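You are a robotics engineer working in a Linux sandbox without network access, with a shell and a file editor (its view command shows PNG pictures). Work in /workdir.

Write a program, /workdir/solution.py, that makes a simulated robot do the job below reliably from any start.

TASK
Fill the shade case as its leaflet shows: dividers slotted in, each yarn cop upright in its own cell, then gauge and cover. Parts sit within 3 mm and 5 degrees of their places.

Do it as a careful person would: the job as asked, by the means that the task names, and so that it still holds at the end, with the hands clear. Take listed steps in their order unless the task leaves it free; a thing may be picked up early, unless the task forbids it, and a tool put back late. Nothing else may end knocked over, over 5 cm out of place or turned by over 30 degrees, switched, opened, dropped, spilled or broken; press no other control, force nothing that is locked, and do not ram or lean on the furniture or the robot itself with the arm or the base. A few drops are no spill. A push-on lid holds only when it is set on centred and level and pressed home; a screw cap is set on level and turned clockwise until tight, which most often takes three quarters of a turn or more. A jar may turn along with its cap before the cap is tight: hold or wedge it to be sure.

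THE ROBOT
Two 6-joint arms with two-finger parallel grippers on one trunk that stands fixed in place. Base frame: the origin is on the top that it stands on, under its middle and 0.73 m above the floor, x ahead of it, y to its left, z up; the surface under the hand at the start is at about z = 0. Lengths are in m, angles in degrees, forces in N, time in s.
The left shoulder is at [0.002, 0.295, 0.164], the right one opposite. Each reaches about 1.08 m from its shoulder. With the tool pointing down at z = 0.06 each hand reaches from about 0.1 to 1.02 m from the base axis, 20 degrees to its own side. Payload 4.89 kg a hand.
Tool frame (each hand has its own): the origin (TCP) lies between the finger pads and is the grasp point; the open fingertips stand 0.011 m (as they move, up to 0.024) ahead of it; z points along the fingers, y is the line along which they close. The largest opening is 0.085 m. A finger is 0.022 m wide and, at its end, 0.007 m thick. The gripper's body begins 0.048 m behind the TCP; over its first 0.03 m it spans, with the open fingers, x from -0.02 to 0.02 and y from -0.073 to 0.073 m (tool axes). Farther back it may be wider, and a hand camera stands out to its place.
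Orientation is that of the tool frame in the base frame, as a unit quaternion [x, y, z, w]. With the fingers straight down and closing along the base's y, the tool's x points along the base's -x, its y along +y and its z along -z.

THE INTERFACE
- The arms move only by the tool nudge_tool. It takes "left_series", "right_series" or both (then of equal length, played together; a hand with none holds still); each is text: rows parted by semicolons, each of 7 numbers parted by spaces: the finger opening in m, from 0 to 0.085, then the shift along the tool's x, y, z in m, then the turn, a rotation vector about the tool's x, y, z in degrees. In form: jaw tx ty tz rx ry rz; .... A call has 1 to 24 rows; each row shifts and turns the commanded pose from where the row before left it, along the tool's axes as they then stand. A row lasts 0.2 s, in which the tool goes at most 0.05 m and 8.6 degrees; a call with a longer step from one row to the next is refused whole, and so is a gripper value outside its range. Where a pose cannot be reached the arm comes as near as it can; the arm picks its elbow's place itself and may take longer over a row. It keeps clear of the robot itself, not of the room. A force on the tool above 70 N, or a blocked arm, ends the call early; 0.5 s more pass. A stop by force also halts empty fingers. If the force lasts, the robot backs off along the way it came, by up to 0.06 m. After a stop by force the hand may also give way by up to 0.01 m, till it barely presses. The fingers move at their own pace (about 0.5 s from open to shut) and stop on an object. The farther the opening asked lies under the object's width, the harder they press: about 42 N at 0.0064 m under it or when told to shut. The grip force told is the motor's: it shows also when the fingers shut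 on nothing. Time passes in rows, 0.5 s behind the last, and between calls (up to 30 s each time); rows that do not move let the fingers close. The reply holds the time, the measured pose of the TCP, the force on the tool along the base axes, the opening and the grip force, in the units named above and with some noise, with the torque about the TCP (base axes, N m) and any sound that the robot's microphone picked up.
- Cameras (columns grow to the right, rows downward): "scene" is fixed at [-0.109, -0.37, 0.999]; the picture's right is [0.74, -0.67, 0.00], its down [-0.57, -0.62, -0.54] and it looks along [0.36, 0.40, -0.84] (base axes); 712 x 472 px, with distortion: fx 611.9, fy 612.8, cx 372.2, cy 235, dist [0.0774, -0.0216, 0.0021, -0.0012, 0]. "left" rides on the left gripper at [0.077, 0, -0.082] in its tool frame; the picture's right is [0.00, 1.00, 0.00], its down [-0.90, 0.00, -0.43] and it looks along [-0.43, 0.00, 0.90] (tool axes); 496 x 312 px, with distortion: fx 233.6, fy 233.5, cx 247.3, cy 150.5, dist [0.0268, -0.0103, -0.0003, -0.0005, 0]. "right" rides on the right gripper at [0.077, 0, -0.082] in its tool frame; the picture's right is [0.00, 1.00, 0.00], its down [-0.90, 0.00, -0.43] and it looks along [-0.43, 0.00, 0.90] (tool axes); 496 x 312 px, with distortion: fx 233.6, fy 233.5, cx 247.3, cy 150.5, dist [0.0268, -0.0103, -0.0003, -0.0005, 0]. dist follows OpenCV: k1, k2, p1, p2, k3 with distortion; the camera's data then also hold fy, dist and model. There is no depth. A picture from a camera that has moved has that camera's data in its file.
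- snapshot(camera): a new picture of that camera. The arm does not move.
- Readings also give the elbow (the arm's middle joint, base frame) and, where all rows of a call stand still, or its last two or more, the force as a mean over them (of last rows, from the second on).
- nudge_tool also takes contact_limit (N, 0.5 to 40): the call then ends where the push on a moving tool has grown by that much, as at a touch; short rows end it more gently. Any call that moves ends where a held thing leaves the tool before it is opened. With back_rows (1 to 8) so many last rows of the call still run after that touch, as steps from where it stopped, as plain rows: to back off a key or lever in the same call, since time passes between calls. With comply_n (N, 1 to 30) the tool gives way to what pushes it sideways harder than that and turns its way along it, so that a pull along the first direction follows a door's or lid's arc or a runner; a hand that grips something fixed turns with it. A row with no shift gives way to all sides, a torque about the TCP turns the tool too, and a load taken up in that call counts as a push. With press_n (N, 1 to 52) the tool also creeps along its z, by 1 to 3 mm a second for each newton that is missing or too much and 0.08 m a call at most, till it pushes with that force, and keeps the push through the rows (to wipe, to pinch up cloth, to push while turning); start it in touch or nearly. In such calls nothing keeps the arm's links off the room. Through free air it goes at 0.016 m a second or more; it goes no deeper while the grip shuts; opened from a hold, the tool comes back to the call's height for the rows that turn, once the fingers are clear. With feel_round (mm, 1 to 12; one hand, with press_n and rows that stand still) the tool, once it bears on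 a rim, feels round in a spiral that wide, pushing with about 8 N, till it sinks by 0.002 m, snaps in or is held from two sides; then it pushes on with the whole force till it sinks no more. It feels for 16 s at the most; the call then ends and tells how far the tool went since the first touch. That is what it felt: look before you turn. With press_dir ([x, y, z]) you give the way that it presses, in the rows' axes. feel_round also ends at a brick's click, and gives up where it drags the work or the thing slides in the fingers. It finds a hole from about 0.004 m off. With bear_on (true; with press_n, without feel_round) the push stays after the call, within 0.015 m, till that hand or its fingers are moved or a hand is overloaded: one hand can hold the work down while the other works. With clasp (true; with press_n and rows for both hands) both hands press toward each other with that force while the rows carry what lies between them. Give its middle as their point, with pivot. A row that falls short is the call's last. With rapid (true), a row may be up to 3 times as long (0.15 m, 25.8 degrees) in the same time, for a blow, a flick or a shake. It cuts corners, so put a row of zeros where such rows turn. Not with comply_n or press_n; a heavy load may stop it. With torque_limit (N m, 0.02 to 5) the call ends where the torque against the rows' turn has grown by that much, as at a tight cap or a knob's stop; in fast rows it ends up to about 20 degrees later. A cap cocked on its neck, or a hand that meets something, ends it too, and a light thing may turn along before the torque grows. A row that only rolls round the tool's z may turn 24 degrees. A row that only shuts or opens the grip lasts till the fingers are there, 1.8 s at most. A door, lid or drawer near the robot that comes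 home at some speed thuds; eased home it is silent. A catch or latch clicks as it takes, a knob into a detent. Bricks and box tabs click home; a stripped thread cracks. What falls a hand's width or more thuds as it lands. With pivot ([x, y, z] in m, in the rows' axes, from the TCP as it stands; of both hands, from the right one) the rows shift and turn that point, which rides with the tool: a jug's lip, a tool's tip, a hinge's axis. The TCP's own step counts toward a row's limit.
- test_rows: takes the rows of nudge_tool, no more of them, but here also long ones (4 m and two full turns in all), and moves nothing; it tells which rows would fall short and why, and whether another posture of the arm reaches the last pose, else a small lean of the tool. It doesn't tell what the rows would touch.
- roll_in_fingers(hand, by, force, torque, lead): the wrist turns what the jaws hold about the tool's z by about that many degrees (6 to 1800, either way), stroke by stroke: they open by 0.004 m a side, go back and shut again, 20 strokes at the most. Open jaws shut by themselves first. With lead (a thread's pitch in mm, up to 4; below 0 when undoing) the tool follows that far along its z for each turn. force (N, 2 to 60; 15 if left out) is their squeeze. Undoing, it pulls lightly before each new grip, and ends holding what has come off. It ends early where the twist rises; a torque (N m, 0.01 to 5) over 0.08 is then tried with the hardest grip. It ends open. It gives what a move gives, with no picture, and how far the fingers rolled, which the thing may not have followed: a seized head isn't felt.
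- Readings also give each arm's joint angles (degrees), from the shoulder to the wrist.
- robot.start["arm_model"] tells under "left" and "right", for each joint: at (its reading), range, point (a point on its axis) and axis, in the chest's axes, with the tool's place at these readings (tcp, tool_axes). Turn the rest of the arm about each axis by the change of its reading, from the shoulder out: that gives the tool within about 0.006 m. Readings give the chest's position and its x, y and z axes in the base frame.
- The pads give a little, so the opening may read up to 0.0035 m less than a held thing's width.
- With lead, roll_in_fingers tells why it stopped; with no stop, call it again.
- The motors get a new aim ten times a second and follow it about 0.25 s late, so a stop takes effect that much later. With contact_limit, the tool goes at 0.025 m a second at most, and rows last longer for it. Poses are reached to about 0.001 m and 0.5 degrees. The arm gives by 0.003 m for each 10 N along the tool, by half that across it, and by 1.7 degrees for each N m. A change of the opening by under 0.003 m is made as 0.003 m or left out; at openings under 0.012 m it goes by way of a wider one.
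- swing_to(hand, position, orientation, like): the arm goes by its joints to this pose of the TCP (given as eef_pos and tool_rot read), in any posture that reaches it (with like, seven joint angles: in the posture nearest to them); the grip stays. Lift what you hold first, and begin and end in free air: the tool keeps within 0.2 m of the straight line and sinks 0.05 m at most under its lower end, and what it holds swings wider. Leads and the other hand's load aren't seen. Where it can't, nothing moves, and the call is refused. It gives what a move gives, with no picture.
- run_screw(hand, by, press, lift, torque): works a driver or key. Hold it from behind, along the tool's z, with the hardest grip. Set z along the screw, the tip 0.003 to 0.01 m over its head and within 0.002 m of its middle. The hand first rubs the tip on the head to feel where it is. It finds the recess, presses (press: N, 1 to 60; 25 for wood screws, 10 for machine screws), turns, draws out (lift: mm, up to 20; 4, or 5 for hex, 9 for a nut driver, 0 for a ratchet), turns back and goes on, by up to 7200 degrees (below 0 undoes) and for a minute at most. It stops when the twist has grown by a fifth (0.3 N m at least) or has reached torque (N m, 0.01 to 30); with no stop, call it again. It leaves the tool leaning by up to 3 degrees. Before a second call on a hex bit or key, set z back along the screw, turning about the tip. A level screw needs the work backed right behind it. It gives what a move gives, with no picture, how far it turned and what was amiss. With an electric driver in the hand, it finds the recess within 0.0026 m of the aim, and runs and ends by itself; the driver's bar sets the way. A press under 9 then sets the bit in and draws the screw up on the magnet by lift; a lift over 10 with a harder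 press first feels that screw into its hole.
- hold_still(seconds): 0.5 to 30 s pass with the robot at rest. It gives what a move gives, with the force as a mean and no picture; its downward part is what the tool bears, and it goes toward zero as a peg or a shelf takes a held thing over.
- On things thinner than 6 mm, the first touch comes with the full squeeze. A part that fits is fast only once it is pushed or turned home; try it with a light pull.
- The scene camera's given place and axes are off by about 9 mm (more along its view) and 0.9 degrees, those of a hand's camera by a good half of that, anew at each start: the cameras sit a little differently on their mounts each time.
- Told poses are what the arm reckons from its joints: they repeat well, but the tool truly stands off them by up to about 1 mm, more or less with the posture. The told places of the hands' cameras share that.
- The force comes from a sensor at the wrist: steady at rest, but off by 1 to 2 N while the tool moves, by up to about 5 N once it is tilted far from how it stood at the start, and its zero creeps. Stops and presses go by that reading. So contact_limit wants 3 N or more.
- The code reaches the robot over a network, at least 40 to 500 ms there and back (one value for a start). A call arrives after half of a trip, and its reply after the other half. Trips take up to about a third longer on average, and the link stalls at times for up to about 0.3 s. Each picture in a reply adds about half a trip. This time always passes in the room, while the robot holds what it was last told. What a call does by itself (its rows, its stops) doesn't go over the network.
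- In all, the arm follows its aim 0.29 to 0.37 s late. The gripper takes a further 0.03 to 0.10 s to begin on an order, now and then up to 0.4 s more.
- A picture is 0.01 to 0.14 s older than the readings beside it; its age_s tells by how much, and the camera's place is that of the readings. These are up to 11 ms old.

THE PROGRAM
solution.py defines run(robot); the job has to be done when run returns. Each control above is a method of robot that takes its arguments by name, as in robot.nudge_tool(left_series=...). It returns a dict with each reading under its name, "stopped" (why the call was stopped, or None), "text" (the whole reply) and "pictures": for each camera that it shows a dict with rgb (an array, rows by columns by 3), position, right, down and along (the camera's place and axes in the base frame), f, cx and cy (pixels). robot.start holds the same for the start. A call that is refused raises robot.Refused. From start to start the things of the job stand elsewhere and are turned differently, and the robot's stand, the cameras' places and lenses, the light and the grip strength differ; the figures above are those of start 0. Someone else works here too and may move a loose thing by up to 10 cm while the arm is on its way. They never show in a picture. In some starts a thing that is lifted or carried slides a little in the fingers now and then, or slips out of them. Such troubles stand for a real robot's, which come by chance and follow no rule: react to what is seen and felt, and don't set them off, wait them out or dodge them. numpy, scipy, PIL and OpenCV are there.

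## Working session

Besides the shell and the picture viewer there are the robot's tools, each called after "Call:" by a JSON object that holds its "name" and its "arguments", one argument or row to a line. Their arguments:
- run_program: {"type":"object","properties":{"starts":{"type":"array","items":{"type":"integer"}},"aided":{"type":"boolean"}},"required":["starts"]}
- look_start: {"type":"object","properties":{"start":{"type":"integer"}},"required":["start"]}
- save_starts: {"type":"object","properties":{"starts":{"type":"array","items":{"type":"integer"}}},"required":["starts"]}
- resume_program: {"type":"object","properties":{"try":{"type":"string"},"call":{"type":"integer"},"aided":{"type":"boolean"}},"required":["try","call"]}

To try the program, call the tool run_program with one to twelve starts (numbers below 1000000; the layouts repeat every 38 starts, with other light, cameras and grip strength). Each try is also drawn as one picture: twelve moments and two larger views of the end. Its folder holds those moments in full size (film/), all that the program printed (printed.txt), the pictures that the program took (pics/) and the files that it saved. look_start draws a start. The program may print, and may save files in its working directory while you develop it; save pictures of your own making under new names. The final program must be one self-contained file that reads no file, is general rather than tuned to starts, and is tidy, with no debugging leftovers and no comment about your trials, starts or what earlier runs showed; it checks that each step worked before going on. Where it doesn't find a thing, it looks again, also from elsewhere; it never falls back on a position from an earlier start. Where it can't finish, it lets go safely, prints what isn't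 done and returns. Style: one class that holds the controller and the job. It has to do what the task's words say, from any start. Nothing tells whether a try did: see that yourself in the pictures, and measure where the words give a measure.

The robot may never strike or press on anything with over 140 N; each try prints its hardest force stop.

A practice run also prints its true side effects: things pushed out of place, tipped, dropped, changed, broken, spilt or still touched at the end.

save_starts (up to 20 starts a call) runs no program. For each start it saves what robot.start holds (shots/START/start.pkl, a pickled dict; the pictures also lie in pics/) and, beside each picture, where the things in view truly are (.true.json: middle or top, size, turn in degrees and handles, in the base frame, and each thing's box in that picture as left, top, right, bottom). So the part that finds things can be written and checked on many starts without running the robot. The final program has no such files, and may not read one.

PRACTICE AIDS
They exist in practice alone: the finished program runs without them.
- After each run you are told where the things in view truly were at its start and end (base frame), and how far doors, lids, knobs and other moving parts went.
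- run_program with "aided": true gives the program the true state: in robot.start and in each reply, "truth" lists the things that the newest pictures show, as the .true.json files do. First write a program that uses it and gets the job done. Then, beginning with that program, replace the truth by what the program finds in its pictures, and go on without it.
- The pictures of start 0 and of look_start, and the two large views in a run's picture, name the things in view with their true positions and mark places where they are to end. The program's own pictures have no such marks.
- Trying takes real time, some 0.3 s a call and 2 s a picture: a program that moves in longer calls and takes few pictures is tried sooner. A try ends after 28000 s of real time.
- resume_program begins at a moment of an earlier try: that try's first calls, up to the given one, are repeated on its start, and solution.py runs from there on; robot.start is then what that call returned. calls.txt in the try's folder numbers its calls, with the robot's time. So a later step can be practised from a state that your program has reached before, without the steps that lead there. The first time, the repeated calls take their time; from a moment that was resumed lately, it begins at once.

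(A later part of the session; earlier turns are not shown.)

```bash
cd /workdir && cat src/70_track.py src/80_job.py
```

```text
    # ------------------------------------------------------------ keeping track of the parts

    def calibrate(self):
        """Finds the case and, on it, how each camera truly sits on its hand."""
        for attempt in range(6):
            view = self.look("right", np.array([0.35, 0.0, 0.03]) + self.random.normal(0, 0.04, 3) * [1, 1, 0] * (attempt > 0),
                             (-0.05, -0.05, 0.45))
            self.case = find_case(view) if view else None
            if self.case is not None:
                break
        else:
            raise Unfinished("the case was not found")
        for hand in HANDS[::-1]:
            for attempt in range(4):
                offsets = np.array(CASE_VIEWS) @ turn(Z, 50 * attempt) * [1, 1 if hand == "right" else -1, 1]
                views = self.looks(hand, [(self.case[:3, 3] + 0.03 * Z, offset) for offset in offsets])
                case, mount, share = fit_case_and_mount(views, self.case) if len(views) > 3 else (None, None, 0)
                if share > 0.5:
                    self.case, self.mount[hand] = case, mount
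                    break
            else:
                raise Unfinished(f"the {hand} camera could not be calibrated")

    def survey(self):
        """Looks over the whole bench and finds all the parts."""
        views = []
        for hand in HANDS:
            views += self.looks(hand, [(self.case[:3, 3] + (x, y, 0.03), offset) for x, y, offset in BENCH_VIEWS[hand]])
        self.identify(views, np.repeat(self.case[:2, 3], 2) + BENCH)
        self.find_missing()

    def find_missing(self):
        """Looks, from more and more places, for the parts whose places are not known."""
        for attempt in range(8):
            missing = [part for part in self.parts if part.pose is None]
            if not missing:
                return
            if missing[0].last is not None and attempt < 5:
                spots, reach = [missing[0].last[:3, 3] * [1, 1, 0]] * 3, 0.14 + 0.04 * attempt
            else:
                spots = grid(*np.linspace(BENCH[::2], BENCH[1::2], 7)[1::2].T, [0]) + self.case[:3, 3]
                reach = 0.2
            views = []
            for number, spot in enumerate(spots):
                spot = spot + self.random.normal(0, 0.015 * min(attempt, 3), 3) * [1, 1, 0] + 0.03 * Z
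                offset = turn(Z, 120 * number + 70 * attempt) @ (0.11, 0, 0.25 + 0.02 * min(attempt, 3))
                nearer = HANDS[int(spot[1] > 0.15) ^ (attempt % 3 == 2)]
                view = self.look(nearer, spot, offset) or self.look(other_hand(nearer), spot, offset)
                views += [view] if view else []
            if views:
                self.identify(views, np.stack([np.min(spots, 0)[:2] - reach, np.max(spots, 0)[:2] + reach], 1).ravel())
        missing = [part.name for part in self.parts if part.pose is None]
        if missing:
            raise Unfinished("not found: " + ", ".join(missing))

    def identify(self, views, area):
        """Searches an area in the pictures for the parts whose places are not known."""
        def missing(kind):
            return [part for part in self.parts if part.kind == kind and part.pose is None]

        def accept(part, fit):
            if fit.tried > 25 and distance_to(self.solids()[5:], fit.pose[:3, 3]) > (0.012 if part.kind == "cop" else 0.002):
                flipped = part.kind != "cop" and fit.pose[:3, 0] @ (Y if part.last is None else part.last[:3, 0]) < 0
                pose = fit.pose @ HALF_TURN if flipped else fit.pose
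                part.pose = part.last = settled(part.kind, self.case, pose) if part.kind == "cop" else pose

        level = [0.004, 0.004, 0.0004, 0.002, 0.002, 0.03]
        for part in missing("cover"):
            fit = fit_part(views, part, find_cover(views, area, self.solids()[2:]), level, self.solids()[2:])
            if fit.share > 0.55:
                accept(part, fit)
        if missing("long") + missing("short"):
            for kind, pose in find_dividers(views, area, self.solids()[2:] + [solid(self.case, (0.19, 0.22, 0.09))]):
                fit = fit_part(views, Record(kind=kind), pose, level, self.solids()[2:])
                if fit.share > 0.6 and missing(kind):
                    accept(missing(kind)[0], fit)
        for kind in ("cop", "gauge"):
            found = []
            for part in missing(kind):
                for score, pose in find_by_colour(views, part, self.case, area, self.solids()[2:], 4):
                    if score > LEAST[kind][0]:
                        fit = fit_part(views, part, pose, [0.004, 0.004, 0.001] + [0.03] * 3 if kind == "cop" else level, self.solids()[2:])
                        found += [(score * fit.share, part, fit)] if self.fits_shade(views, part, fit.pose) else []
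            for mark, part, fit in sorted(found, key=lambda candidate: -candidate[0]):
                if part.pose is None and mark > LEAST[kind][2] and fit.share > LEAST[kind][1]:
                    accept(part, fit)

    @staticmethod
    def fits_shade(views, part, pose):
        """Tells white, grey and black apart, which differ in lightness alone."""
        low, high = {"white": (0.1, 9), "grey": (-0.6, 0.1), "black": (-9, -0.6)}.get(part.colour, (None, None))
        return low is None or low < lightness(views, pose) < high

    def confirm(self, views, part):
        """Measures a part anew where it is thought to be; tells whether it is there."""
        solids = self.solids(part)[2:]
        propped = 0.05 < abs(part.pose[2, 2]) < 0.99
        spread = [0.004, 0.004, 0.003, 0.1, 0.1, 0.1] if propped else [0.004, 0.004, 0.0003, 0.002, 0.002, 0.06]
        fit = fit_part(views, part, part.pose, spread, solids, rounds=((8, 4), (0, 3), (0, 2)))
        there = fit.tried > 15 and fit.share > 0.45
        if there and part.kind == "cop":
            there = scores(views, part, fit.pose[None], solids)[0][0] > 0.2
        if there:
            part.pose = part.last = fit.pose
        return there

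    def check_around(self, view, centre):
        """Forgets the places of the loose cops near a point that the picture shows to be gone."""
        for part in self.parts:
            if part.kind == "cop" and part.pose is not None and not part.done and np.linalg.norm(part.pose[:3, 3] - centre) < 0.2:
                score, worth = scores([view], part, part.pose[None], self.solids(part)[2:])
                if worth[0] > 0.7 and score[0] < 0.08:
                    part.pose = None

    def case_in(self, views, solids=()):
        """The case's pose as these pictures show it, which takes out the arm's small errors in that posture."""
        solids = self.solids()[len(FIXTURES):] + list(solids)
        values, met, _ = fit_edges(views, lambda view, pose: case_edges(view, pose, solids),
                                   lambda values, view: (self.case @ level_shift(values), view.pose),
                                   [0.001, 0.001, 0.0002, 0.004], ((0, 3), (0, 2), (0, 1.5)))
        return self.case @ level_shift(values) if met > 30 else self.case

    def verify(self, part):
        """Looks at a divider, the gauge or the cover at its place, and marks it as done if it is all the way down."""
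        across = part.pose[:3, 1] * np.sign(part.pose[:3, 1] @ (-1, -1, 0))
        spread = [0.003] * 3 + [0.02] * 3 if part.kind == "cover" else [0.001, 0.0005, 0.004, 0.002, 0.03, 0.003]
        views = []
        for side in (1, -1):
            offset = side * 0.12 * across + (0.26 if part.kind == "cover" else 0.19) * Z
            view = self.look("right", part.pose[:3, 3], offset) or self.look("left", part.pose[:3, 3], offset)
            views += [view] if view else []
            if views:
                home = self.case_in(views) @ part.home
                fit = fit_part(views, part, part.pose, spread, self.solids(part)[2:], home[:3, :3])
                there = fit.tried > 15 and fit.share > 0.45
                if there and fit.pose[2, 3] - home[2, 3] < 0.002 and fit.pose[2, 2] > np.cos(np.radians(2)):
                    part.done = True
                    return
        part.pose = fit.pose if views and there else None

    def measure_cops(self):
        """How far each cop stands from the middle of its cell, or None where its tip is not seen there."""
        views = self.looks("right", [(self.case[:3, 3] + 0.06 * Z, offset) for offset in CASE_VIEWS])
        if len(views) < 3:
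            raise Unfinished("the case could not be looked over")
        self.case, offsets = self.case_in(views), {}
        for part in self.parts:
            if part.kind == "cop":
                home = self.case @ part.home
                fit = fit_part(views, part, home, [0.003, 0.003, 0.0002, 0.001, 0.001, 0.01], self.solids(part)[2:],
                               rounds=((3, 3), (0, 2), (0, 1.5)))
                seen = fit.tried > 15 and fit.share > 0.5
                part.pose, offsets[part.name] = (fit.pose, (fit.pose - home)[:3, 3]) if seen else (home, None)
        return offsets

    # ------------------------------------------------------------ picking and placing

    def holding(self, hand):
        """Tells whether the hand still has its part; if not, the part's place is no longer known."""
        part = self.held[hand]
        if part and abs(self.opening(hand) - WIDTH[part.kind] + 0.001) > (0.002 if WIDTH[part.kind] < 0.01 else 0.0038):
            part.last = frame((self.measured(hand) @ part.grip)[:3, 3], part.last[:3, :3])
            self.held[hand] = None
        return self.held[hand] is not None

    def pick(self, part, plans):
        """Takes a part by the first of the plans that can be reached and lifts it clear; returns the hand that has it."""
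        def way():
            return way_in(part.kind, part.pose @ plan.turned, part.pose @ plan.turned @ inverse(plan.grip))

        for plan in plans:
            self.jaw[plan.hand] = TAKE[part.kind]
            if self.go(plan.hand, way()[0], plan.rest):
                break
            part.failures[plan.hand] += 0.25
        else:
            return None
        hand, expected = plan.hand, part.pose
        view = self.snap(hand)
        if not self.confirm([view], part):
            part.pose = None
        self.check_around(view, expected[:3, 3])
        if any(other.pose is None for other in self.parts) or np.linalg.norm((part.pose - expected)[:3, 3]) > 0.005:
            return None
        hover, _, _, grasp, _, clear = way()
        if not (self.position(hand, hover) and self.straight(hand, grasp, contact_limit=5)):
            self.straight(hand, hover)
            part.pose = None
            part.failures[hand] += 0.5
            return None
        self.set_jaw(hand, max(WIDTH[part.kind] - 0.0075, 0))
        slip = inverse(self.measured(hand)) @ part.pose @ plan.turned
        part.grip = frame(slip[:3, 3] * [1, 0, 1], turn(Y, np.degrees(np.arctan2(-slip[0, 2], -slip[2, 2])
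                                                                      - np.arctan2(-plan.grip[0, 2], -plan.grip[2, 2])))
                          @ plan.grip[:3, :3])
        if part.racked and part.kind not in ("cop", "cover"):
            self.racks.append(solid(part.pose @ frame((0, 0, 0.003 - SIZE[part.kind][2] / 2)), (SIZE[part.kind][0], 0.024, 0.018)))
        part.pose, part.racked, part.done, self.held[hand] = None, False, False, part
        if self.holding(hand) and self.straight(hand, frame(0.012 * Z) @ grasp, 0.004):
            self.straight(hand, clear, 0.015)
        if not self.holding(hand):
            self.set_jaw(hand, TAKE[part.kind])
            self.straight(hand, clear)
        return hand if self.holding(hand) else None

    def measure_grip(self, view, part):
        """Measures how a part sits in the fingers; tells whether that is about as it was thought to."""
        def measure(pose):
            return fit_part([view], part, pose, spread, axes=view.tool[:3, :3], rounds=((6, 4), (0, 3), (0, 2)))

        spread = {"cop": [0.002, 0.0005, 0.001, 0.003, 0.03, 0.003],
                  "cover": [0.001, 0.001, 0.001, 0.01, 0.02, 0.02]}.get(part.kind, [0.002, 0.0005, 0.0003, 0.002, 0.002, 0.005])
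        expected = view.tool @ part.grip
        fit = measure(expected)
        if part.kind == "cop" and fit.share < 0.65:
            slides = grid(np.arange(-0.008, 0.009, 0.004), [0], np.arange(-0.004, 0.017, 0.004), np.arange(-45, 46, 7.5))
            poses = view.tool @ frame(slides[:, :3] + 0.012 * Z, turn(Y, slides[:, 3])) @ frame(-0.012 * Z) @ part.grip
            slid = measure(poses[scores([view], part, poses)[0].argmax()])
            fit = slid if slid.tried > 15 and slid.share > max(fit.share + 0.15, 0.6) else fit
        if fit.share > 0.45:
            part.grip = inverse(view.tool) @ fit.pose
        shift, rotation = difference(expected, view.tool @ part.grip)
        return np.linalg.norm(shift) < 0.004 and np.linalg.norm(rotation) < 4

    def carry(self, hand, part, plans):
        """Takes the held part over the first of the planned places that can be reached, and returns that plan."""
        for plan in plans:
            if self.holding(hand) and self.go(hand, way_out(part.kind, plan.target, plan.target @ inverse(part.grip))[0], plan.rest):
                return plan if self.holding(hand) else None
        return None

    def put(self, hand, part, home):
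        """Sets the held part down: at its place if that can be done with this grip, or else somewhere handier."""
        for attempt in range(8):
            plan = self.carry(hand, part, self.plan_put(hand, part, home and attempt < 4))
            view = self.snap(hand) if plan else None
            if not self.holding(hand):
                return
            if not (plan and self.measure_grip(view, part)):
                continue
            target = plan.target
            if plan.to == "home":
                seen = self.case_in([view], shapes(part.kind, view.tool @ part.grip))
                target = between(self.case, seen, [0.5])[0] @ inverse(self.case) @ target
            way = way_out(part.kind, target, target @ inverse(part.grip))
            down = self.slot_in(hand, part, target) if part.kind in PLATES else self.set_down(hand, way)
            if self.holding(hand) and (down or plan.to != "home"):
                self.release(hand, part, way)
                if plan.to == "home" and part.kind == "cop":
                    part.done = True
                elif plan.to == "home":
                    self.verify(part)
                return
            self.straight(hand, frame((way[0] - self.aim[hand])[2, 3] * Z) @ self.aim[hand], 0.006)
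            if part.kind in PLATES and self.holding(hand):
                self.level(hand, part)
            if not self.holding(hand):
                return
        raise Unfinished(f"the {part.name} could not be set down")

    def set_down(self, hand, way):
        """Lowers a part until it touches; tells whether that was at the expected height."""
        if self.position(hand, way[0]):
            self.straight(hand, frame(-0.005 * Z) @ way[2], contact_limit=4)
        return self.measured(hand)[2, 3] - way[2][2, 3] < 0.006

    def release(self, hand, part, way):
        """Lets go of a part that has been set down and draws the hand back."""
        part.pose = part.last = self.measured(hand) @ part.grip
        if part.kind == "cop":
            part.pose = part.last = settled("cop", self.case, part.pose)
        self.held[hand] = None
        self.set_jaw(hand, RELEASE[part.kind])
        shift = frame((self.aim[hand] - way[2])[:3, 3])
        for pose, step in zip(way[3:], (0.007, 0.015, 0.025)):
            self.straight(hand, shift @ pose, step)

    def level(self, hand, part):
        """Presses the lower edge of a divider or the gauge on the case's front wall, which squares it in the fingers."""
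        place = frame((GAUGE_SLOT, 0.068 * (part.kind == "gauge"), RIM + SIZE[part.kind][2] / 2), turn(Z, 90))
        plan = self.carry(hand, part, self.ranked(hand, part, "wall", self.case @ place @ np.array([np.eye(4), HALF_TURN]), 0))
        if plan:
            tool = plan.target @ inverse(part.grip)
            self.straight(hand, frame(-0.008 * Z) @ tool, contact_limit=14)
            part.grip = inverse(frame((self.measured(hand) - tool)[2, 3] * Z) @ tool) @ plan.target
            self.straight(hand, way_out(part.kind, plan.target, tool)[0], 0.015)

    def wrench(self, hand):
        return np.r_[self.state.get(hand + "_mean force", self.state[hand + "_wrist_force"]), self.state[hand + "_wrist_torque"]]

    def slot_in(self, hand, part, target):
        """Feels a divider or the gauge into its grooves, first the end under the camera; tells whether it went home.

        The place of its lower edge is told by five lengths from the grooves' mouth: along it, the two ends sideways
        and the two ends' heights. The loads on it are told in the same way.
        """
        length, _, height = SIZE[part.kind]
        depth = RIM - target[2, 3] + height / 2
        lower_edge = frame(-height / 2 * Z) @ (np.eye(4) if part.grip[0, 0] > 0 else HALF_TURN)
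        mouth = frame(depth * Z) @ target @ lower_edge
        to_pose = np.array([[1, 0, 0, 0, 0], [0, 0.5, 0.5, 0, 0], [0, 0, 0, 0.5, 0.5], [0, 0, 0, 0, 0],
                            [0, 0, 0, -1 / length, 1 / length], [0, 1 / length, -1 / length, 0, 0]])

        def tool(place):
            return mouth @ nudged(to_pose @ place) @ inverse(part.grip @ lower_edge)

        def move(place, step=0.002):
            self.straight(hand, tool(place), step / 2, still=2)
            force, torque = (self.wrench(hand) - unloaded).reshape(2, 3)
            torque = torque + np.cross((self.measured(hand) - mouth)[:3, 3], force)
            return np.r_[force @ mouth[:3, :3], torque @ mouth[:3, :3]] @ to_pose

        def give_way(load):
            place[:3] += np.array([0.00015, 0.0003, 0.0003]) * (load[:3] - np.clip(load[:3], [-1.2, -0.6, -0.6], [1.2, 0.6, 0.6]))

        def lower(end):
            swings, load = [0.0015, -0.0015, 0.0025, -0.0025, 0.0035, -0.0035, 0.005, -0.005], np.zeros(5)
            while load[3:].sum() > 2.2 or place[3 + end] > -0.0039:
                if load[3:].sum() <= 2.2:
                    place[3 + end:] -= 0.0013 if place[3 + end] < 0.002 else place[3 + end]
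                elif swings and self.holding(hand):
                    place[1 + end] = swings.pop(0)
                    load = move(place, 0.001)
                else:
                    return False
                give_way(load)
                load = move(place)
            return True

        def push_on():
            while place[0] < 0.008 and move(place)[0] > -2.5:
                place[0] += 0.0011

        def find_groove():
            for swing in (0.0025, 0.004, 0.006):
                push_on()
                plus, minus = (move(np.r_[place[0], side, place[2:]], 0.001)[1:3].sum() for side in (swing, -swing))
                if minus - plus > 6:
                    place[1] = swing * np.clip((minus + plus) / (minus - plus), -1, 1)
                    return True
            return False

        place = np.array([-0.006, 0, 0, 0.003, 0.015])
        if not (self.straight(hand, frame(0.01 * Z) @ tool(place), 0.015)
                and self.straight(hand, tool(place), contact_limit=4) and self.position(hand, tool(place))):
            return False
        self.send(hand, self.aim[hand][None], still=2)
        unloaded = self.wrench(hand)
        if not lower(0):
            return False
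        place[0] += 0.003
        if part.kind != "gauge" and not find_groove():
            return False
        push_on()
        place[0] -= 0.0008
        if not lower(1):
            return False
        wiggles, load = 0, np.zeros(5)
        while self.holding(hand) and wiggles < 8:
            reached = mouth[2, 3] - (self.measured(hand) @ part.grip @ lower_edge)[2, 3]
            push = load[3:].sum()
            if push > 5 and reached > depth - 0.003:
                return True
            if push > 5:
                wiggles += 1
                circle = (0.0008 + 0.0002 * wiggles) * (turn(Z, np.arange(0, 720, 60)) @ X)
                self.send(hand, np.array([tool(place + (x, y, y * (-1) ** (wiggles // 3), 0, 0)) for x, y, _ in circle]))
            elif place[3:].mean() < -depth - 0.008:
                return False
            else:
                place[3:] = place[3:].mean() - 0.003
            give_way(load)
            load = move(place)
        return False

    # ------------------------------------------------------------ the job

    def make_room(self, part):
        """Moves aside the nearest cop that may be in the way of taking a part; tells whether there was one."""
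        others = [other for other in self.parts if other.kind == "cop" and not other.done and other is not part]
        gaps = [distance_to(shapes(part.kind, part.pose), other.pose[:3, 3]) for other in others]
        for index in np.argsort(gaps):
            plans = self.plan(others[index], False) if gaps[index] < 0.1 else []
            if plans:
                hand = self.pick(others[index], plans)
                if hand:
                    self.put(hand, others[index], False)
                return True
        return False

    def install(self, part):
        """Brings a part to its place, by as many picks as it takes."""
        for _ in range(14):
            self.find_missing()
            if part.done:
                return
            plans = self.plan(part)
            if not plans and not self.make_room(part):
                raise Unfinished(f"the {part.name} cannot be reached")
            hand = self.pick(part, plans)
            if hand:
                self.put(hand, part, True)
        raise Unfinished(f"the {part.name} would not stay in its place")

    def pinch(self, part, goal, yaw):
        """Closes the fingers on a cop in its cell, which slides it to the goal that way; tells whether a cop was felt."""
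        poses, held_as = goal @ frame(axes=turn(Z, yaw + np.array([0, 180]))), grips("cop")[0][0]
        for hand in HANDS:
            costs, rests = self.judge(hand, way_in("cop", poses, poses @ inverse(held_as)), TAKE["cop"], part)
            for index in np.argsort(costs):
                hover, _, _, grasp, _, _ = way_in("cop", poses[index], poses[index] @ inverse(held_as))
                self.jaw[hand] = TAKE["cop"]
                if np.isfinite(costs[index]) and self.go(hand, hover, rests[index]):
                    felt = False
                    if self.straight(hand, grasp, contact_limit=5) and self.position(hand, grasp):
                        self.set_jaw(hand, WIDTH["cop"] - 0.006)
                        felt = self.opening(hand) > WIDTH["cop"] - 0.003
                        self.set_jaw(hand, TAKE["cop"])
                    self.straight(hand, hover, 0.015)
                    return felt
        return False

    def true_up(self):
        """Measures the cops in the case and slides those that are off to the middles of their cells, until none is."""
        felt = set()
        for attempt in range(5):
            offsets = self.measure_cops()
            cops = [part for part in self.parts if part.kind == "cop" and (
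                part.name not in felt if offsets[part.name] is None else np.linalg.norm(offsets[part.name]) > 0.0018)]
            if not cops:
                return
            for yaw in (45, 135):
                for part in cops:
                    offset = offsets[part.name]
                    if part.done and (offset is None or abs(offset @ turn(Z, yaw) @ Y) > 0.0008):
                        beyond = -0.5 * offset if offset is not None and part.name in felt else np.zeros(3)
                        part.done = self.pinch(part, frame(beyond) @ self.case @ part.home, yaw)
            felt |= {part.name for part in cops if part.done}
            for part in cops:
                if not part.done:
                    part.pose = None
            for part in cops:
                self.install(part)
        print("Some cops may stand a little off the middles of their cells.")

    def let_go(self):
        """Lowers whatever is still held onto what is under it, and takes both hands away."""
        for hand in HANDS:
            if self.held[hand]:
                above, kind = self.aim[hand], self.held[hand].kind
                self.straight(hand, frame(-0.3 * Z) @ above, contact_limit=4)
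                self.held[hand] = None
                self.set_jaw(hand, RELEASE[kind])
                self.straight(hand, above, 0.01)
            self.park(hand)

    def run(self):
        try:
            self.calibrate()
            self.survey()
            for part in self.parts:
                if part.kind in ("gauge", "cover"):
                    self.true_up()
                self.install(part)
        except (Unfinished, self.robot.Refused) as reason:
            print(f"Stopped: {reason}.")
        self.let_go()
        undone = [part.name for part in self.parts if not part.done]
        print("Not done: " + ", ".join(undone) + "." if undone else "The case is filled and covered.")


def run(robot):
    ShadeCaseJob(robot).run()
```

```bash
cd /workdir && cat dev/tail.py dev/dg.py dev/ld.py dev/ed.py dev/t_cal2.py dev/t_plan.py dev/fake.py; ls runs | tail -20; ls runs/017_start4 runs/017_start4/film
```

```text
# ======================= dev only
import pickle, time, functools, os, traceback
np.set_printoptions(suppress=True, precision=1, linewidth=220)
_LOG = open('log.txt', 'w')
def log(*a): print(*a, file=_LOG, flush=True)
_fit_part = fit_part
LASTFIT = [None]
def fit_part(*a, **k):
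    LASTFIT[0] = _fit_part(*a, **k); return LASTFIT[0]
def _lean(g): return np.degrees(np.arctan2(g[0, 2], -g[2, 2]))
class Spy:
    def __init__(s, robot): s.r = robot; s.Refused = robot.Refused; s.start = robot.start; s.n = 0; s.truth = []; s.clock = 0
    def __getattr__(s, name):
        def call(**k):
            s.n += 1
            try: r = getattr(s.r, name)(**k)
            except s.r.Refused as e: log('   REFUSED', str(e)[:200]); raise
            s.clock = r.get('clock', s.clock)
            if name == 'snapshot': s.truth = r.get('truth', [])
            t = r['text']
            if r['stopped'] and 'changed by as much' not in r['stopped']: log('   STOP', s.n, r['stopped'][:200])
            for line in t.split('\n'):
                if 'sound' in line.lower() or 'thud' in line.lower() or 'click' in line.lower(): log('   SOUND', s.n, line[:150])
            return r
        return call
class Dev(ShadeCaseJob):
    nview = 0; verbose = False
    def T(s): return f'[{s.robot.n} {s.robot.clock:.0f}s]'
    def err(s, part, pose):
        key = {'cop': f'{part.colour} yarn', 'long': 'long div', 'short': 'short div', 'gauge': 'gauge', 'cover': 'cover'}[part.kind]
        c = [t for t in s.robot.truth if key in t['name']]
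        if not c or pose is None: return ''
        t = min(c, key=lambda t: np.linalg.norm(pose[:3, 3] - t['centre']))
        return f"err{(pose[:3, 3] - t['centre']) * 1e3} tilt{t['tilt']}/{np.degrees(np.arccos(np.clip(pose[2, 2], -1, 1))):.0f}"
    def F(s): f = LASTFIT[0]; return f'sh{f.share:.2f}/{f.tried}'
    def snap(s, hand):
        v = super().snap(hand); s.nview += 1; v.n = s.nview
        d = {k: getattr(v, k) for k in ('rgb', 'told', 'tool', 'focal', 'centre', 'dist', 'robot', 'pose', 'n')}
        d.update(hand=hand, case=s.case, truth=s.robot.truth, parts=[vars(p).copy() for p in s.parts], racks=[vars(r) for r in s.racks], held=s.held[hand] and s.held[hand].name)
        pickle.dump(d, open(f'v{s.nview:03d}.pkl', 'wb')); return v
    def calibrate(s):
        super().calibrate(); log(s.T(), 'case', s.case[:3, 3] * 1e3, f'{np.degrees(s.case[1, 0]):.2f}', [np.r_[s.mount[h][:3, 3] * 1e3] for h in HANDS])
    def identify(s, views, area):
        m = [p for p in s.parts if p.pose is None]; t = time.process_time(); super().identify(views, area)
        log(s.T(), f'identify v{views[0].n}-{views[-1].n} cpu{time.process_time() - t:.0f}', 'missing:', [p.name for p in m if p.pose is None],
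            *([f'{p.name} {p.pose[:3, 3] * 1e3} z{p.pose[2, 2]:.2f}' for p in m if p.pose is not None] if len(m) < 6 else []))
    def plan(s, part, home=True):
        t = time.process_time(); p = super().plan(part, home)
        log(s.T(), 'PLAN', part.name, part.pose[:3, 3] * 1e3, [f'{q.hand} {q.to} lean{_lean(q.grip):.0f} cost{q.cost:.1f}' for q in p[:1]], f'cpu{time.process_time() - t:.1f}'); return p
    def travel(s, hand, goal):
        r = super().travel(hand, goal)
        if not r: log('   travel failed', hand, s.T())
        return r
    def confirm(s, views, part):
        p = part.pose; r = super().confirm(views, part)
        log(f'   confirm v{views[-1].n}', part.name, bool(r), s.F(), 'moved', (LASTFIT[0].pose - p)[:3, 3] * 1e3, s.err(part, LASTFIT[0].pose)); return r
    def check_around(s, view, centre):
        b = [p for p in s.parts if p.pose is not None]; super().check_around(view, centre)
        for p in b:
            if p.pose is None: log('   GONE', p.name)
    def pick(s, part, plan):
        r = super().pick(part, plan); log('   pick', r, r and f'w{s.opening(r) * 1e3:.1f} lean{_lean(part.grip):.0f}'); return r
    def measure_grip(s, view, part):
        g = part.grip; r = super().measure_grip(view, part); n = inverse(view.tool) @ LASTFIT[0].pose
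        log(f'   grip v{view.n}', bool(r), s.F(), (n - g)[:3, 3] * 1e3, f'{_lean(n) - _lean(g):.1f}', s.err(part, view.tool @ part.grip)); return r
    def set_down(s, hand, way):
        r = super().set_down(hand, way); log('   down', bool(r), (s.measured(hand) - way[2])[:3, 3] * 1e3); return r
    def slot_in(s, hand, part, target):
        n = s.robot.n; s.verbose = (part, target); r = super().slot_in(hand, part, target); s.verbose = False
        log('   slot', r, 'calls', s.robot.n - n, (s.measured(hand) @ part.grip - target)[:3, 3] * 1e3); return r
    def wrench(s, hand):
        w = super().wrench(hand)
        if s.verbose:
            import sys; L = sys._getframe(1).f_locals
            if 'place' in L and 'unloaded' in L and 'step' in L:
                f, t = (w - L['unloaded']).reshape(2, 3); m = L['mouth']; t = t + np.cross((s.measured(hand) - m)[:3, 3], f)
                sh, ro = difference(m, s.measured(hand) @ s.verbose[0].grip @ frame(-SIZE[s.verbose[0].kind][2] / 2 * Z) @ (np.eye(4) if s.verbose[0].grip[0, 0] > 0 else HALF_TURN))
                log('      .', L['place'] * 1e3, 'is', np.linalg.pinv(L['to_pose']) @ np.r_[sh, np.radians(ro)] * 1e3, 'load', np.r_[f @ m[:3, :3], t @ m[:3, :3]] @ L['to_pose'])
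        return w
    def verify(s, part):
        super().verify(part); p = LASTFIT[0].pose
        log(f'   verify v{s.nview}', part.name, bool(part.done), s.F(), (p - s.case @ part.home)[:3, 3] * 1e3, s.err(part, p))
    def measure_cops(s):
        c = s.case; o = super().measure_cops()
        log(s.T(), f'MEASURE v{s.nview} case', (s.case - c)[:2, 3] * 1e3, *[f'{k[:3]} ' + ('None' if v is None else f'{v[0] * 1e3:.1f},{v[1] * 1e3:.1f}') for k, v in o.items()]); return o
    def pinch(s, part, goal, yaw):
        r = super().pinch(part, goal, yaw); log('   pinch', part.name, yaw, bool(r)); return r
    def level(s, hand, part):
        g = part.grip; super().level(hand, part); log('   LEVEL', (part.grip - g)[:3, 3] * 1e3)
    def holding(s, hand):
        p = s.held[hand]; r = super().holding(hand)
        if p and not r: log(s.T(), 'LOST', p.name, f'w{s.opening(hand) * 1e3:.1f} at', p.last[:3, 3] * 1e3)
        return r
def run(robot):
    j = Dev(Spy(robot))
    try: j.run()
    except Exception: log(traceback.format_exc()); print(traceback.format_exc()[-300:])
    log(j.T(), 'END', [p.name for p in j.parts if not p.done])
import sys,glob,re
# digest: only what was unusual
pat=sys.argv[1]; upto=sys.argv[2] if len(sys.argv)>2 else None
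for d in sorted(glob.glob(f'/workdir/runs/{pat}'),key=lambda f:int(f.split('start')[1])):
    print('==',d.split('/')[-1]); name=''; last=''; rep=0; pin=0
    for l in open(d+'/log.txt'):
        l=l.rstrip()
        if l.startswith('      .'): continue
        m=re.search(r'^(\[\d+).*PLAN (.*?) \[',l)
        if m:
            name=m.group(2); call=m.group(1)
            if upto and upto in name: break
            continue
        if 'pinch' in l and 'True' in l: pin+=1; continue
        if 'MEASURE' in l:
            v=[(k,x) for k,x in re.findall(r'(\w\w\w) (None|-?\d\.\d,-?\d\.\d)',l)]
            l=l.split('case')[0]+f'pinches{pin} '+' '.join(f'{k}{x}' for k,x in v if x=='None' or sum(float(a)**2 for a in x.split(','))>3.24); pin=0
        elif re.search(r'identify v12-',l) and 'missing: []' in l: continue
        elif re.search(r'case \[',l): continue
        elif re.search(r'(confirm|down|verify|grip).*True',l):
            m=re.search(r'sh(\d\.\d\d)',l)
            if not (m and float(m.group(1))<0.55): continue
        elif re.search(r'slot True calls (\d\d) ',l) and int(re.search(r'calls (\d+)',l).group(1))<50: continue
        elif re.search(r'pick (right|left)',l): continue
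        l=re.sub(r'\s+',' ',l).replace('[ ','[')
        if l.startswith(' '): l=f'{call} {name[:14]}:'+l.replace(name,'')
        key=re.sub(r'[-\d. ]+','',l)
        if key==last: rep+=1; continue
        if rep: print(f'   (x{rep})')
        rep=0; last=key; print(l[:170])
from fake import *
def load(run,ns):
    """views and the job as it stood at the last of them"""
    D=[pickle.load(open(glob.glob(f'/workdir/runs/{run}')[0]+f'/v{n:03d}.pkl','rb')) for n in ns]
    j=ShadeCaseJob(Fake()); d=D[-1]; j.case=d['case']; j.racks=[Record(**r) for r in d['racks']]
    for p,q in zip(j.parts,d['parts']): p.__dict__.update(q)
    V=[Record(**d) for d in D]
    for v in V: prepare(v,j.case,j.solids()[2:] if j.case is not None else ())
    return j,V
def draw(v,pose,kind,col=(255,0,255),im=None):
    im=v.rgb.copy() if im is None else im
    pts=YARN if kind=='cop' else hull(kind)[:,:3]
    for p in project(v,apply(pose,pts)): cv2.circle(im,(int(round(p[0])),int(round(p[1]))),0,col,-1)
    return im
def show(run,ns,c=3,sc=1.0):
    tile([pickle.load(open(glob.glob(f'/workdir/runs/{run}')[0]+f'/v{n:03d}.pkl','rb'))['rgb'][::-1,::-1] for n in ns],c,sc,ns)
if __name__=='__main__': show(sys.argv[1],list(eval(sys.argv[2])),int(sys.argv[3]) if len(sys.argv)>3 else 3,float(sys.argv[4]) if len(sys.argv)>4 else 1.0)
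import os; os.chdir('/workdir')
def sub(f,a,b):
    s=open(f).read(); assert a in s,(f,a); open(f,'w').write(s.replace(a,b,1))
def cut(f,a,b,new):
    s=open(f).read(); i=s.index(a); k=s.index(b,i) if b else len(s); open(f,'w').write(s[:i]+new+s[k:])
HEAD,GEOM,IMG,CASE,LOOKS,KIT,GRIPS,MOTION,PLAN,TRACK,JOB=['src/'+f for f in sorted(os.listdir('src'))][:11]; TAIL='dev/tail.py'
from t_cal import *
rng=np.random.default_rng(0)
def fit(views,case,mount,rounds):
    def place(values,view): return case@level_shift(values), view.told@mount@nudged(values[4:10])
    spread=[0.01,0.01,0.001,0.02]+[0.005]*3+[0.01]*3
    values,met,tried=fit_edges(views,case_edges,place,spread,rounds)
    return case@level_shift(values), mount@nudged(values[4:]), met/max(tried,1)
R=((22,5),(10,4),(4,3),(0,2),(0,2),(0,1.5))
for s in [0,2,4,5,7,9,14,15,19,23,28,33]:
    V=calviews(f'017_start{s}')
    for vs in (V[1:6],V[6:11]):
        if len({v.hand for v in vs})>1: print('mixed'); continue
        out=[]; t=time.time()
        for k in range(5):
            c,m,sh=fit(vs,vs[0].case@level_shift(rng.normal(0,1,4)*[.003,.003,0,.01]*(k>0)),nudged(rng.normal(0,1,6)*([.003]*3+[.005]*3)*(k>0)),R)
            out.append(f'{sh:.2f} {c[0,3]*1e3:.1f},{c[1,3]*1e3:.1f} {m[0,3]*1e3:.1f},{m[1,3]*1e3:.1f},{m[2,3]*1e3:.1f}')
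        print(s,vs[0].hand[0],' | '.join(out),f'{(time.time()-t)/5:.1f}s')
from fake import *
t0=time.time(); from collections import Counter; cnt=Counter()
sign=int(sys.argv[2])
for n in eval(sys.argv[1]):
    C,T=layout(n); r=Fake(); j=ShadeCaseJob(r); j.case=frame(C); out=[]
    for p,(x,y,z,a) in zip(j.parts[:5]+j.parts[-2:],[(-.0806,.28,.026,90),(-.1306,.28,.026,90),(.0644,-.16,.026,0),(.0644,-.2,.026,0),(.0644,-.24,.026,0),(-.0256,.3,.032,90),(.114,.275,.062,90)]): p.pose=frame(C+(x,y,z),turn(Z,a))
    for p in j.parts:
        for t in T:
            if p.kind=='cop' and t['name'].startswith(p.colour):
                p.pose=frame(t['centre'],turn(Z,t['yaw'])@turn(X,90))if t['tilt']>45 else frame(t['centre'])
                if t['tilt']>45:
                    want=(-X if abs(p.pose[0,2])>.7 else -Y)*sign
                    if p.pose[:3,2]@want<0: p.pose=p.pose@frame(axes=turn(X,180))
                p.pose=settled('cop',j.case,p.pose)
    for p in j.parts:
        if p.pose is None: p.pose=j.case@p.home; p.done=True; continue
        seq=[]; p0=p.pose
        for k in range(4):
            p.last=p.pose; pls=j.plan(p)
            if not pls: seq.append('NONE'); break
            for i,pl in enumerate(pls):
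                h=pl.hand; pose=p.pose@pl.turned; w=way_in(p.kind,pose,pose@inverse(pl.grip)); j.jaw[h]=TAKE[p.kind]
                ok=j.go(h,w[3],pl.rest)
                if ok: break
            if p.kind not in('cop','cover'): j.racks.append(solid(p.pose @ frame((0, 0, 0.003 - SIZE[p.kind][2] / 2)), (SIZE[p.kind][0], 0.024, 0.018)))
            r.q[h]=joints_for(h,w[4]); r.w[h]=j.jaw[h]=WIDTH[p.kind]; j.state=r.read(); j.held[h]=p; p.grip=pl.grip; p.pose=None; j.rest[h]=None
            for i2,q in enumerate(j.plan_put(h,p,True)):
                t=q.target; w=way_out(p.kind,t,t@inverse(pl.grip)); ok2=j.go(h,w[0],q.rest)
                if ok2: break
            r.q[h]=joints_for(h,w[-1]); j.state=r.read(); j.held[h]=None; p.pose=t
            lean=np.degrees(np.arctan2(pl.grip[0,2],-pl.grip[2,2]))
            seq.append(f"{h[0]}{q.to[0]}{lean:.0f}/{pl.cost:.1f}"+(f'#{i}'*(i>0) if ok else '!go')+(f'##{i2}'*(i2>0) if ok2 else '!put')); cnt[h[0]+q.to]+=1
            if q.to=='home': break
        s=' '.join(seq)
        if 'NONE' in s or '!' in s or '#' in s or len(seq)>2 or (len(sys.argv)>3 and p0[2,2]<.5): out.append(f"{p.name.split()[0]}({p0[0,3]:.2f},{p0[1,3]:.2f},{'lie' if p0[2,2]<.5 else 'up'}) {s}")
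        p.pose=j.case@p.home; p.done=True
    if out: print(n,r.rows,out,flush=True)
print(cnt,time.time()-t0)
from off import *
import json
class Fake:
    """kinematic robot"""
    class Refused(Exception): pass
    def __init__(s):
        s.q={h:RESTS[0].copy() for h in HANDS}; s.w={h:OPEN for h in HANDS}; s.rows=0; s.start=s.read()
    def read(s):
        d={'stopped':None}
        for h in HANDS:
            T=arm_shape(h,s.q[h])[0]; d[h+'_eef_pos']=T[:3,3]; d[h+'_tool_rot']=Rotation.from_matrix(T[:3,:3]).as_quat(); d[h+'_joint angles']=np.insert(np.degrees(s.q[h]),2,0); d[h+'_width']=s.w[h]
        return d
    def nudge_tool(s,**k):
        for h in HANDS:
            if h+'_series' in k:
                T=arm_shape(h,s.q[h])[0]
                for r in k[h+'_series'].split(';'):
                    v=np.array(r.split(),float); assert np.linalg.norm(v[1:4])<=.05 and np.linalg.norm(v[4:])<=8.6,v
                    T=T@nudged(np.r_[v[1:4],np.radians(v[4:])]); s.w[h]=v[0]; s.rows+=1
                    q=joints_for(h,T)
                    if not np.isnan(q).any(): s.q[h]=q
        return s.read()
def layout(n):
    T={}
    for f in glob.glob(f'/workdir/shots/{n}/pics/*.true.json'):
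        for t in json.load(open(f))['things']: T[(t['name'],tuple(t['centre']))]=t
    for d in SURV:
        if d['n']==n:
            for t in d['truth']: T[(t['name'],tuple(t['centre']))]=t
    T=list(T.values()); sd=[t for t in T if 'short' in t['name']]
    C=np.array([sd[0]['centre'][0]-0.0644,max(t['centre'][1] for t in sd)+0.16,0])
    return C,T
SURV=[dict(n=d['n'],truth=d['truth']) for d in ready()]
012_start6
013_start0
014_start0
015_start0
015_start5
016_start0
016_start14
016_start5
017_start0
017_start14
017_start15
017_start19
017_start2
017_start23
017_start28
017_start33
017_start4
017_start5
017_start7
017_start9
runs/017_start4:
calls.txt
film
film.png
log.txt
pics
printed.txt
solution.py
v001.pkl
v002.pkl
v003.pkl
v004.pkl
v005.pkl
v006.pkl
v007.pkl
v008.pkl
v009.pkl
v010.pkl
v011.pkl
v012.pkl
v013.pkl
v014.pkl
v015.pkl
v016.pkl
v017.pkl
v018.pkl
v019.pkl
v020.pkl
v021.pkl
v022.pkl
v023.pkl
v024.pkl
v025.pkl
v026.pkl
v027.pkl
v028.pkl
v029.pkl
v030.pkl
v031.pkl
v032.pkl
v033.pkl
v034.pkl
v035.pkl
v036.pkl
v037.pkl
v038.pkl
v039.pkl
v040.pkl
v041.pkl
v042.pkl
v043.pkl
v044.pkl
v045.pkl
v046.pkl
v047.pkl
v048.pkl
v049.pkl
v050.pkl
v051.pkl
v052.pkl
v053.pkl
v054.pkl
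v055.pkl
v056.pkl
v057.pkl
v058.pkl
v059.pkl
v060.pkl
v061.pkl
v062.pkl
v063.pkl
v064.pkl
v065.pkl
v066.pkl
v067.pkl
v068.pkl
v069.pkl
v070.pkl
v071.pkl
v072.pkl
v073.pkl
v074.pkl
v075.pkl
v076.pkl
v077.pkl
v078.pkl
v079.pkl
v080.pkl
v081.pkl
v082.pkl
v083.pkl

runs/017_start4/film:
00_0s.png
01_57s.png
02_127s.png
03_201s.png
04_311s.png
05_483s.png
06_662s.png
07_863s.png
08_1063s.png
09_1311s.png
10_1614s.png
11_1894s.png
```

```bash
cd /workdir && python dev/dg.py '017_start4' | head -40; python dev/dg.py '017_start9' | head -40; grep -n "STOP" runs/017_start4/log.txt | head -3; cat runs/017_start4/printed.txt
```

```text
== 017_start4
[336 pink cop: grip v41 True sh0.19/68 [-10.5 -0.7 -13.9] -44.8 err[0.2 0.9 0. ] tilt90/90
[356 pink cop: STOP 372 stopped in row 4 (right hand): the arm was blocked (forearm on something outside); the commanded pose is now the measured one
[356 pink cop: down False [4.1 -5.9 18.3]
[356 pink cop: STOP 379 stopped in row 4 (right hand): the arm was blocked (forearm on something outside); the commanded pose is now the measured one
[356 pink cop: down False [3.7 -4.8 23.7]
[356 pink cop: grip v45 True sh0.46/72 [15. -0.1 -1.2] -22.5 err[0.1 -0.3 2. ] tilt1/1
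[468 blue cop: grip v55 True sh0.47/43 [-7. -0.1 7.6] -7.5 err[0.2 0.1 -0.2] tilt0/2
[539 brown cop: confirm v62  True sh0.47/58 moved [0.1 2.7 0. ] err[0.1 2.8 0. ] tilt90/90
[539 brown cop: grip v63 True sh0.15/71 [-11.7 0.5 -15.2] -44.0 err[-1.9 -0. 0.7] tilt90/88
   (x1)
[604 1262s] MEASURE v72 pinches0 pur-0.3,-1.8 whi2.3,1.0
[643 1344s] MEASURE v77 pinches4 
[643 gauge: slot False calls 42 [0.1 -0.3 14.1]
[643 gauge: LEVEL [0. -0. 0.3]
[643 gauge: slot False calls 41 [0. -0. 13.4]
[643 gauge: LEVEL [-0. 0. -0.3]
[643 gauge: slot False calls 40 [-0. 0.6 13.2]
[643 gauge: LEVEL [-0. 0. -0.3]
[643 gauge: slot False calls 41 [0. -0.2 13.4]
[643 gauge: LEVEL [-0. 0. -0.3]
[643 gauge: slot False calls 42 [0.2 -0.9 13.3]
[643 gauge: LEVEL [-0. 0. -0.5]
[891 1894s] END ['gauge', 'cover']
== 017_start9
[338 pink cop: grip v41 True sh0.14/72 [-11.4 0.2 -9.9] -30.1 err[2.3 0.5 -0.9] tilt90/90
   (x1)
[391 yellow cop: GONE white cop
[391 yellow cop: pick None None
[399 830s] identify v47-49 cpu0 missing: [] white cop [531.7 -325.6 43.5] z1.00
[436 green cop: grip v55 False sh0.67/45 [-5.7 0.1 12.1] -5.9 err[3.5 3.7 -8.6] tilt0/6
[489 blue cop: STOP 504 stopped in row 4 (right hand): the arm was blocked (forearm on something outside); the commanded pose is now the measured one
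[489 blue cop: down False [-0.3 -4.4 18.5]
[489 blue cop: STOP 509 stopped in row 4 (right hand): the arm was blocked (forearm on something outside); the commanded pose is now the measured one
[489 blue cop: down False [0.6 -4.3 20.4]
[489 blue cop: STOP 514 stopped in row 4 (right hand): the arm was blocked (forearm on something outside); the commanded pose is now the measured one
[489 blue cop: down False [-0.6 -4.8 20.5]
[489 blue cop: STOP 519 stopped in row 4 (right hand): the arm was blocked (forearm on something outside); the commanded pose is now the measured one
[489 blue cop: down False [0.2 -4.5 19.4]
[489 blue cop: STOP 525 stopped in row 2 (right hand): the held thing left the tool; the commanded pose is now the measured one
[489 blue cop: SOUND 525 heard: thud
[489 blue cop: down False [0.3 -0.4 95.4]
[525 1124s] LOST blue cop w27.9 at [419.4 -290.3 138.9]
[532 1136s] identify v67-69 cpu0 missing: [] blue cop [420.7 -288.6 43.5] z1.00
[549 purple cop: grip v73 False sh0.70/46 [-6. 0.4 11.7] -7.2 err[-4.4 3.3 -9.1] tilt1/7
[549 purple cop: grip v74 True sh0.54/52 [-5.5 -0.4 12.3] 0.3 err[3.2 6.1 -8.1] tilt7/1
[568 white cop: grip v76 True sh0.39/44 [-6.6 0.2 4.1] -7.1 err[0.9 -1.1 -1.1] tilt0/1
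[604 brown cop: STOP 613 stopped in row 4 (right hand): the held thing left the tool; the commanded pose is now the measured one
[613 1307s] LOST brown cop w28.5 at [336.6 -351.2 103. ]
[604 brown cop: pick None None
[621 1322s] identify v80-82 cpu0 missing: [] brown cop [337.5 -351. 43.5] z1.00
[666 1413s] MEASURE v91 pinches0 ora1.3,1.4 yel2.0,0.7 gre-2.0,-2.4 pur-0.7,-2.0
[715 1519s] MEASURE v96 pinches6 bla1.9,-0.8
[638 black cop: travel failed right [724 1544s]
[732 1560s] MEASURE v101 pinches1 blu1.6,0.9
[748 1595s] MEASURE v106 pinches1 
[750 1604s] END ['gauge', 'cover']
206:   STOP 372 stopped in row 4 (right hand): the arm was blocked (forearm on something outside); the commanded pose is now the measured one
209:   STOP 379 stopped in row 4 (right hand): the arm was blocked (forearm on something outside); the commanded pose is now the measured one
solution.py:616: RuntimeWarning: invalid value encountered in divide
  share = seen.sum(1) / weights.sum(1)
Stopped: the gauge could not be set down.
Not done: gauge, cover.
```

```bash
cd /workdir && cp solution.py dev/sol_017.py && cat > solution.py <<'EOF'
def run(robot):
    s = robot.start
    print({k: s[k] for k in s if k.startswith('right') or k == 'stopped'})
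    robot.snapshot(camera='scene')
EOF
sed -n 370,374p runs/017_start4/calls.txt | cut -c1-200
```

```text
370 772.4 s nudge_tool
371 773.8 s nudge_tool
372 779.1 s nudge_tool
373 782.5 s nudge_tool
374 784.5 s nudge_tool
```

Call:
{"name": "resume_program", "arguments": {
  "try": "017_start4",
  "call": 372,
  "aided": true
}}

```text
start 4: the program ran to its end; ended at 780 s after 1 calls; force stops 0; side effects: cop pink is still touched; picture: runs/018_start4/film.png
truly, at the start (base frame, m): long divider middle [0.176, 0.27, 0.026], turned -90.0 degrees; long divider middle [0.226, 0.27, 0.026], turned -90.0 degrees; short divider middle [0.371, -0.17, 0.026], turned 0.0 degrees; short divider middle [0.371, -0.21, 0.026], turned 0.0 degrees; short divider middle [0.371, -0.25, 0.026], turned 0.0 degrees; red yarn cop middle [0.075, -0.178, 0.018], turned 88.0 degrees; pink yarn cop middle [0.265, -0.503, 0.018], turned -178.0 degrees; orange yarn cop middle [0.463, -0.423, 0.044], turned -115.0 degrees; yellow yarn cop middle [0.477, -0.299, 0.044], turned -1.0 degrees; teal yarn cop middle [0.482, -0.065, 0.044], turned 169.0 degrees; blue yarn cop middle [0.319, -0.317, 0.044], turned 44.0 degrees; purple yarn cop middle [0.143, -0.094, 0.044], turned -47.0 degrees; white yarn cop middle [0.202, -0.19, 0.044], turned 27.0 degrees; grey yarn cop middle [0.15, -0.028, 0.044], turned 162.0 degrees; brown yarn cop middle [0.339, -0.492, 0.018], turned 179.0 degrees; black yarn cop middle [0.231, -0.337, 0.044], turned 98.0 degrees
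truly, at the end (base frame, m): long divider middle [0.28, -0.01, 0.032], turned -90.0 degrees; long divider middle [0.33, -0.01, 0.032], turned -90.0 degrees; short divider middle [0.305, 0.04, 0.032], turned 0.0 degrees; short divider middle [0.305, -0.01, 0.032], turned 0.0 degrees; short divider middle [0.305, -0.06, 0.032], turned 0.0 degrees; red yarn cop middle [0.356, 0.065, 0.052], turned 122.0 degrees; pink yarn cop middle [0.36, 0.01, 0.069], turned -71.0 degrees; orange yarn cop middle [0.463, -0.423, 0.044], turned -115.0 degrees; yellow yarn cop middle [0.477, -0.299, 0.044], turned -1.0 degrees; green yarn cop middle [0.188, -0.276, 0.044], turned 81.0 degrees; teal yarn cop middle [0.482, -0.065, 0.044], turned 169.0 degrees; brown yarn cop middle [0.339, -0.492, 0.018], turned 179.0 degrees; black yarn cop middle [0.231, -0.337, 0.044], turned 98.0 degrees; brass wraps gauge middle [0.281, 0.29, 0.032], turned -90.0 degrees; clear case cover middle [0.421, 0.265, 0.062], turned -90.0 degrees; shade case middle [0.297, -0.01, 0.029], turned -90.0 degrees
{'stopped': 'stopped in row 4 (right hand): the arm was blocked (forearm on something outside); the commanded pose is now the measured one', 'right_eef_pos': [0.3484, 0.002, 0.0907], 'right_tool_rot': [0.853, 0.229, 0.452, -0.123], 'right_wrist_force': [-1.9, -2.0, 2.0], 'right_wrist_torque': [0.13, 0.22, 0.21], 'right_width': 0.0355, 'right_finger_force': 37.4, 'right_joint angles': [47.0, 29.3, 0.0, 143.7, 227.7, 103.8, -170.3], 'right_elbow': [0.1971, -0.263, 0.534], "right joints allow a turn about the tool's z of": [340.0, 0.0]}
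```

```bash
cd /workdir && ls runs/018_start4 runs/018_start4/film runs/018_start4/pics; python -c "
from PIL import Image
im=Image.open('runs/018_start4/film.png'); print(im.size)"
```

```text
runs/018_start4:
calls.txt
film
film.png
pics
printed.txt
solution.py

runs/018_start4/film:
00_0s.png
01_31s.png
02_72s.png
03_103s.png
04_160s.png
05_201s.png
06_280s.png
07_349s.png
08_483s.png
09_597s.png
10_774s.png
11_780s.png

runs/018_start4/pics:
423_scene.json
423_scene.png
(1280, 1000)
```

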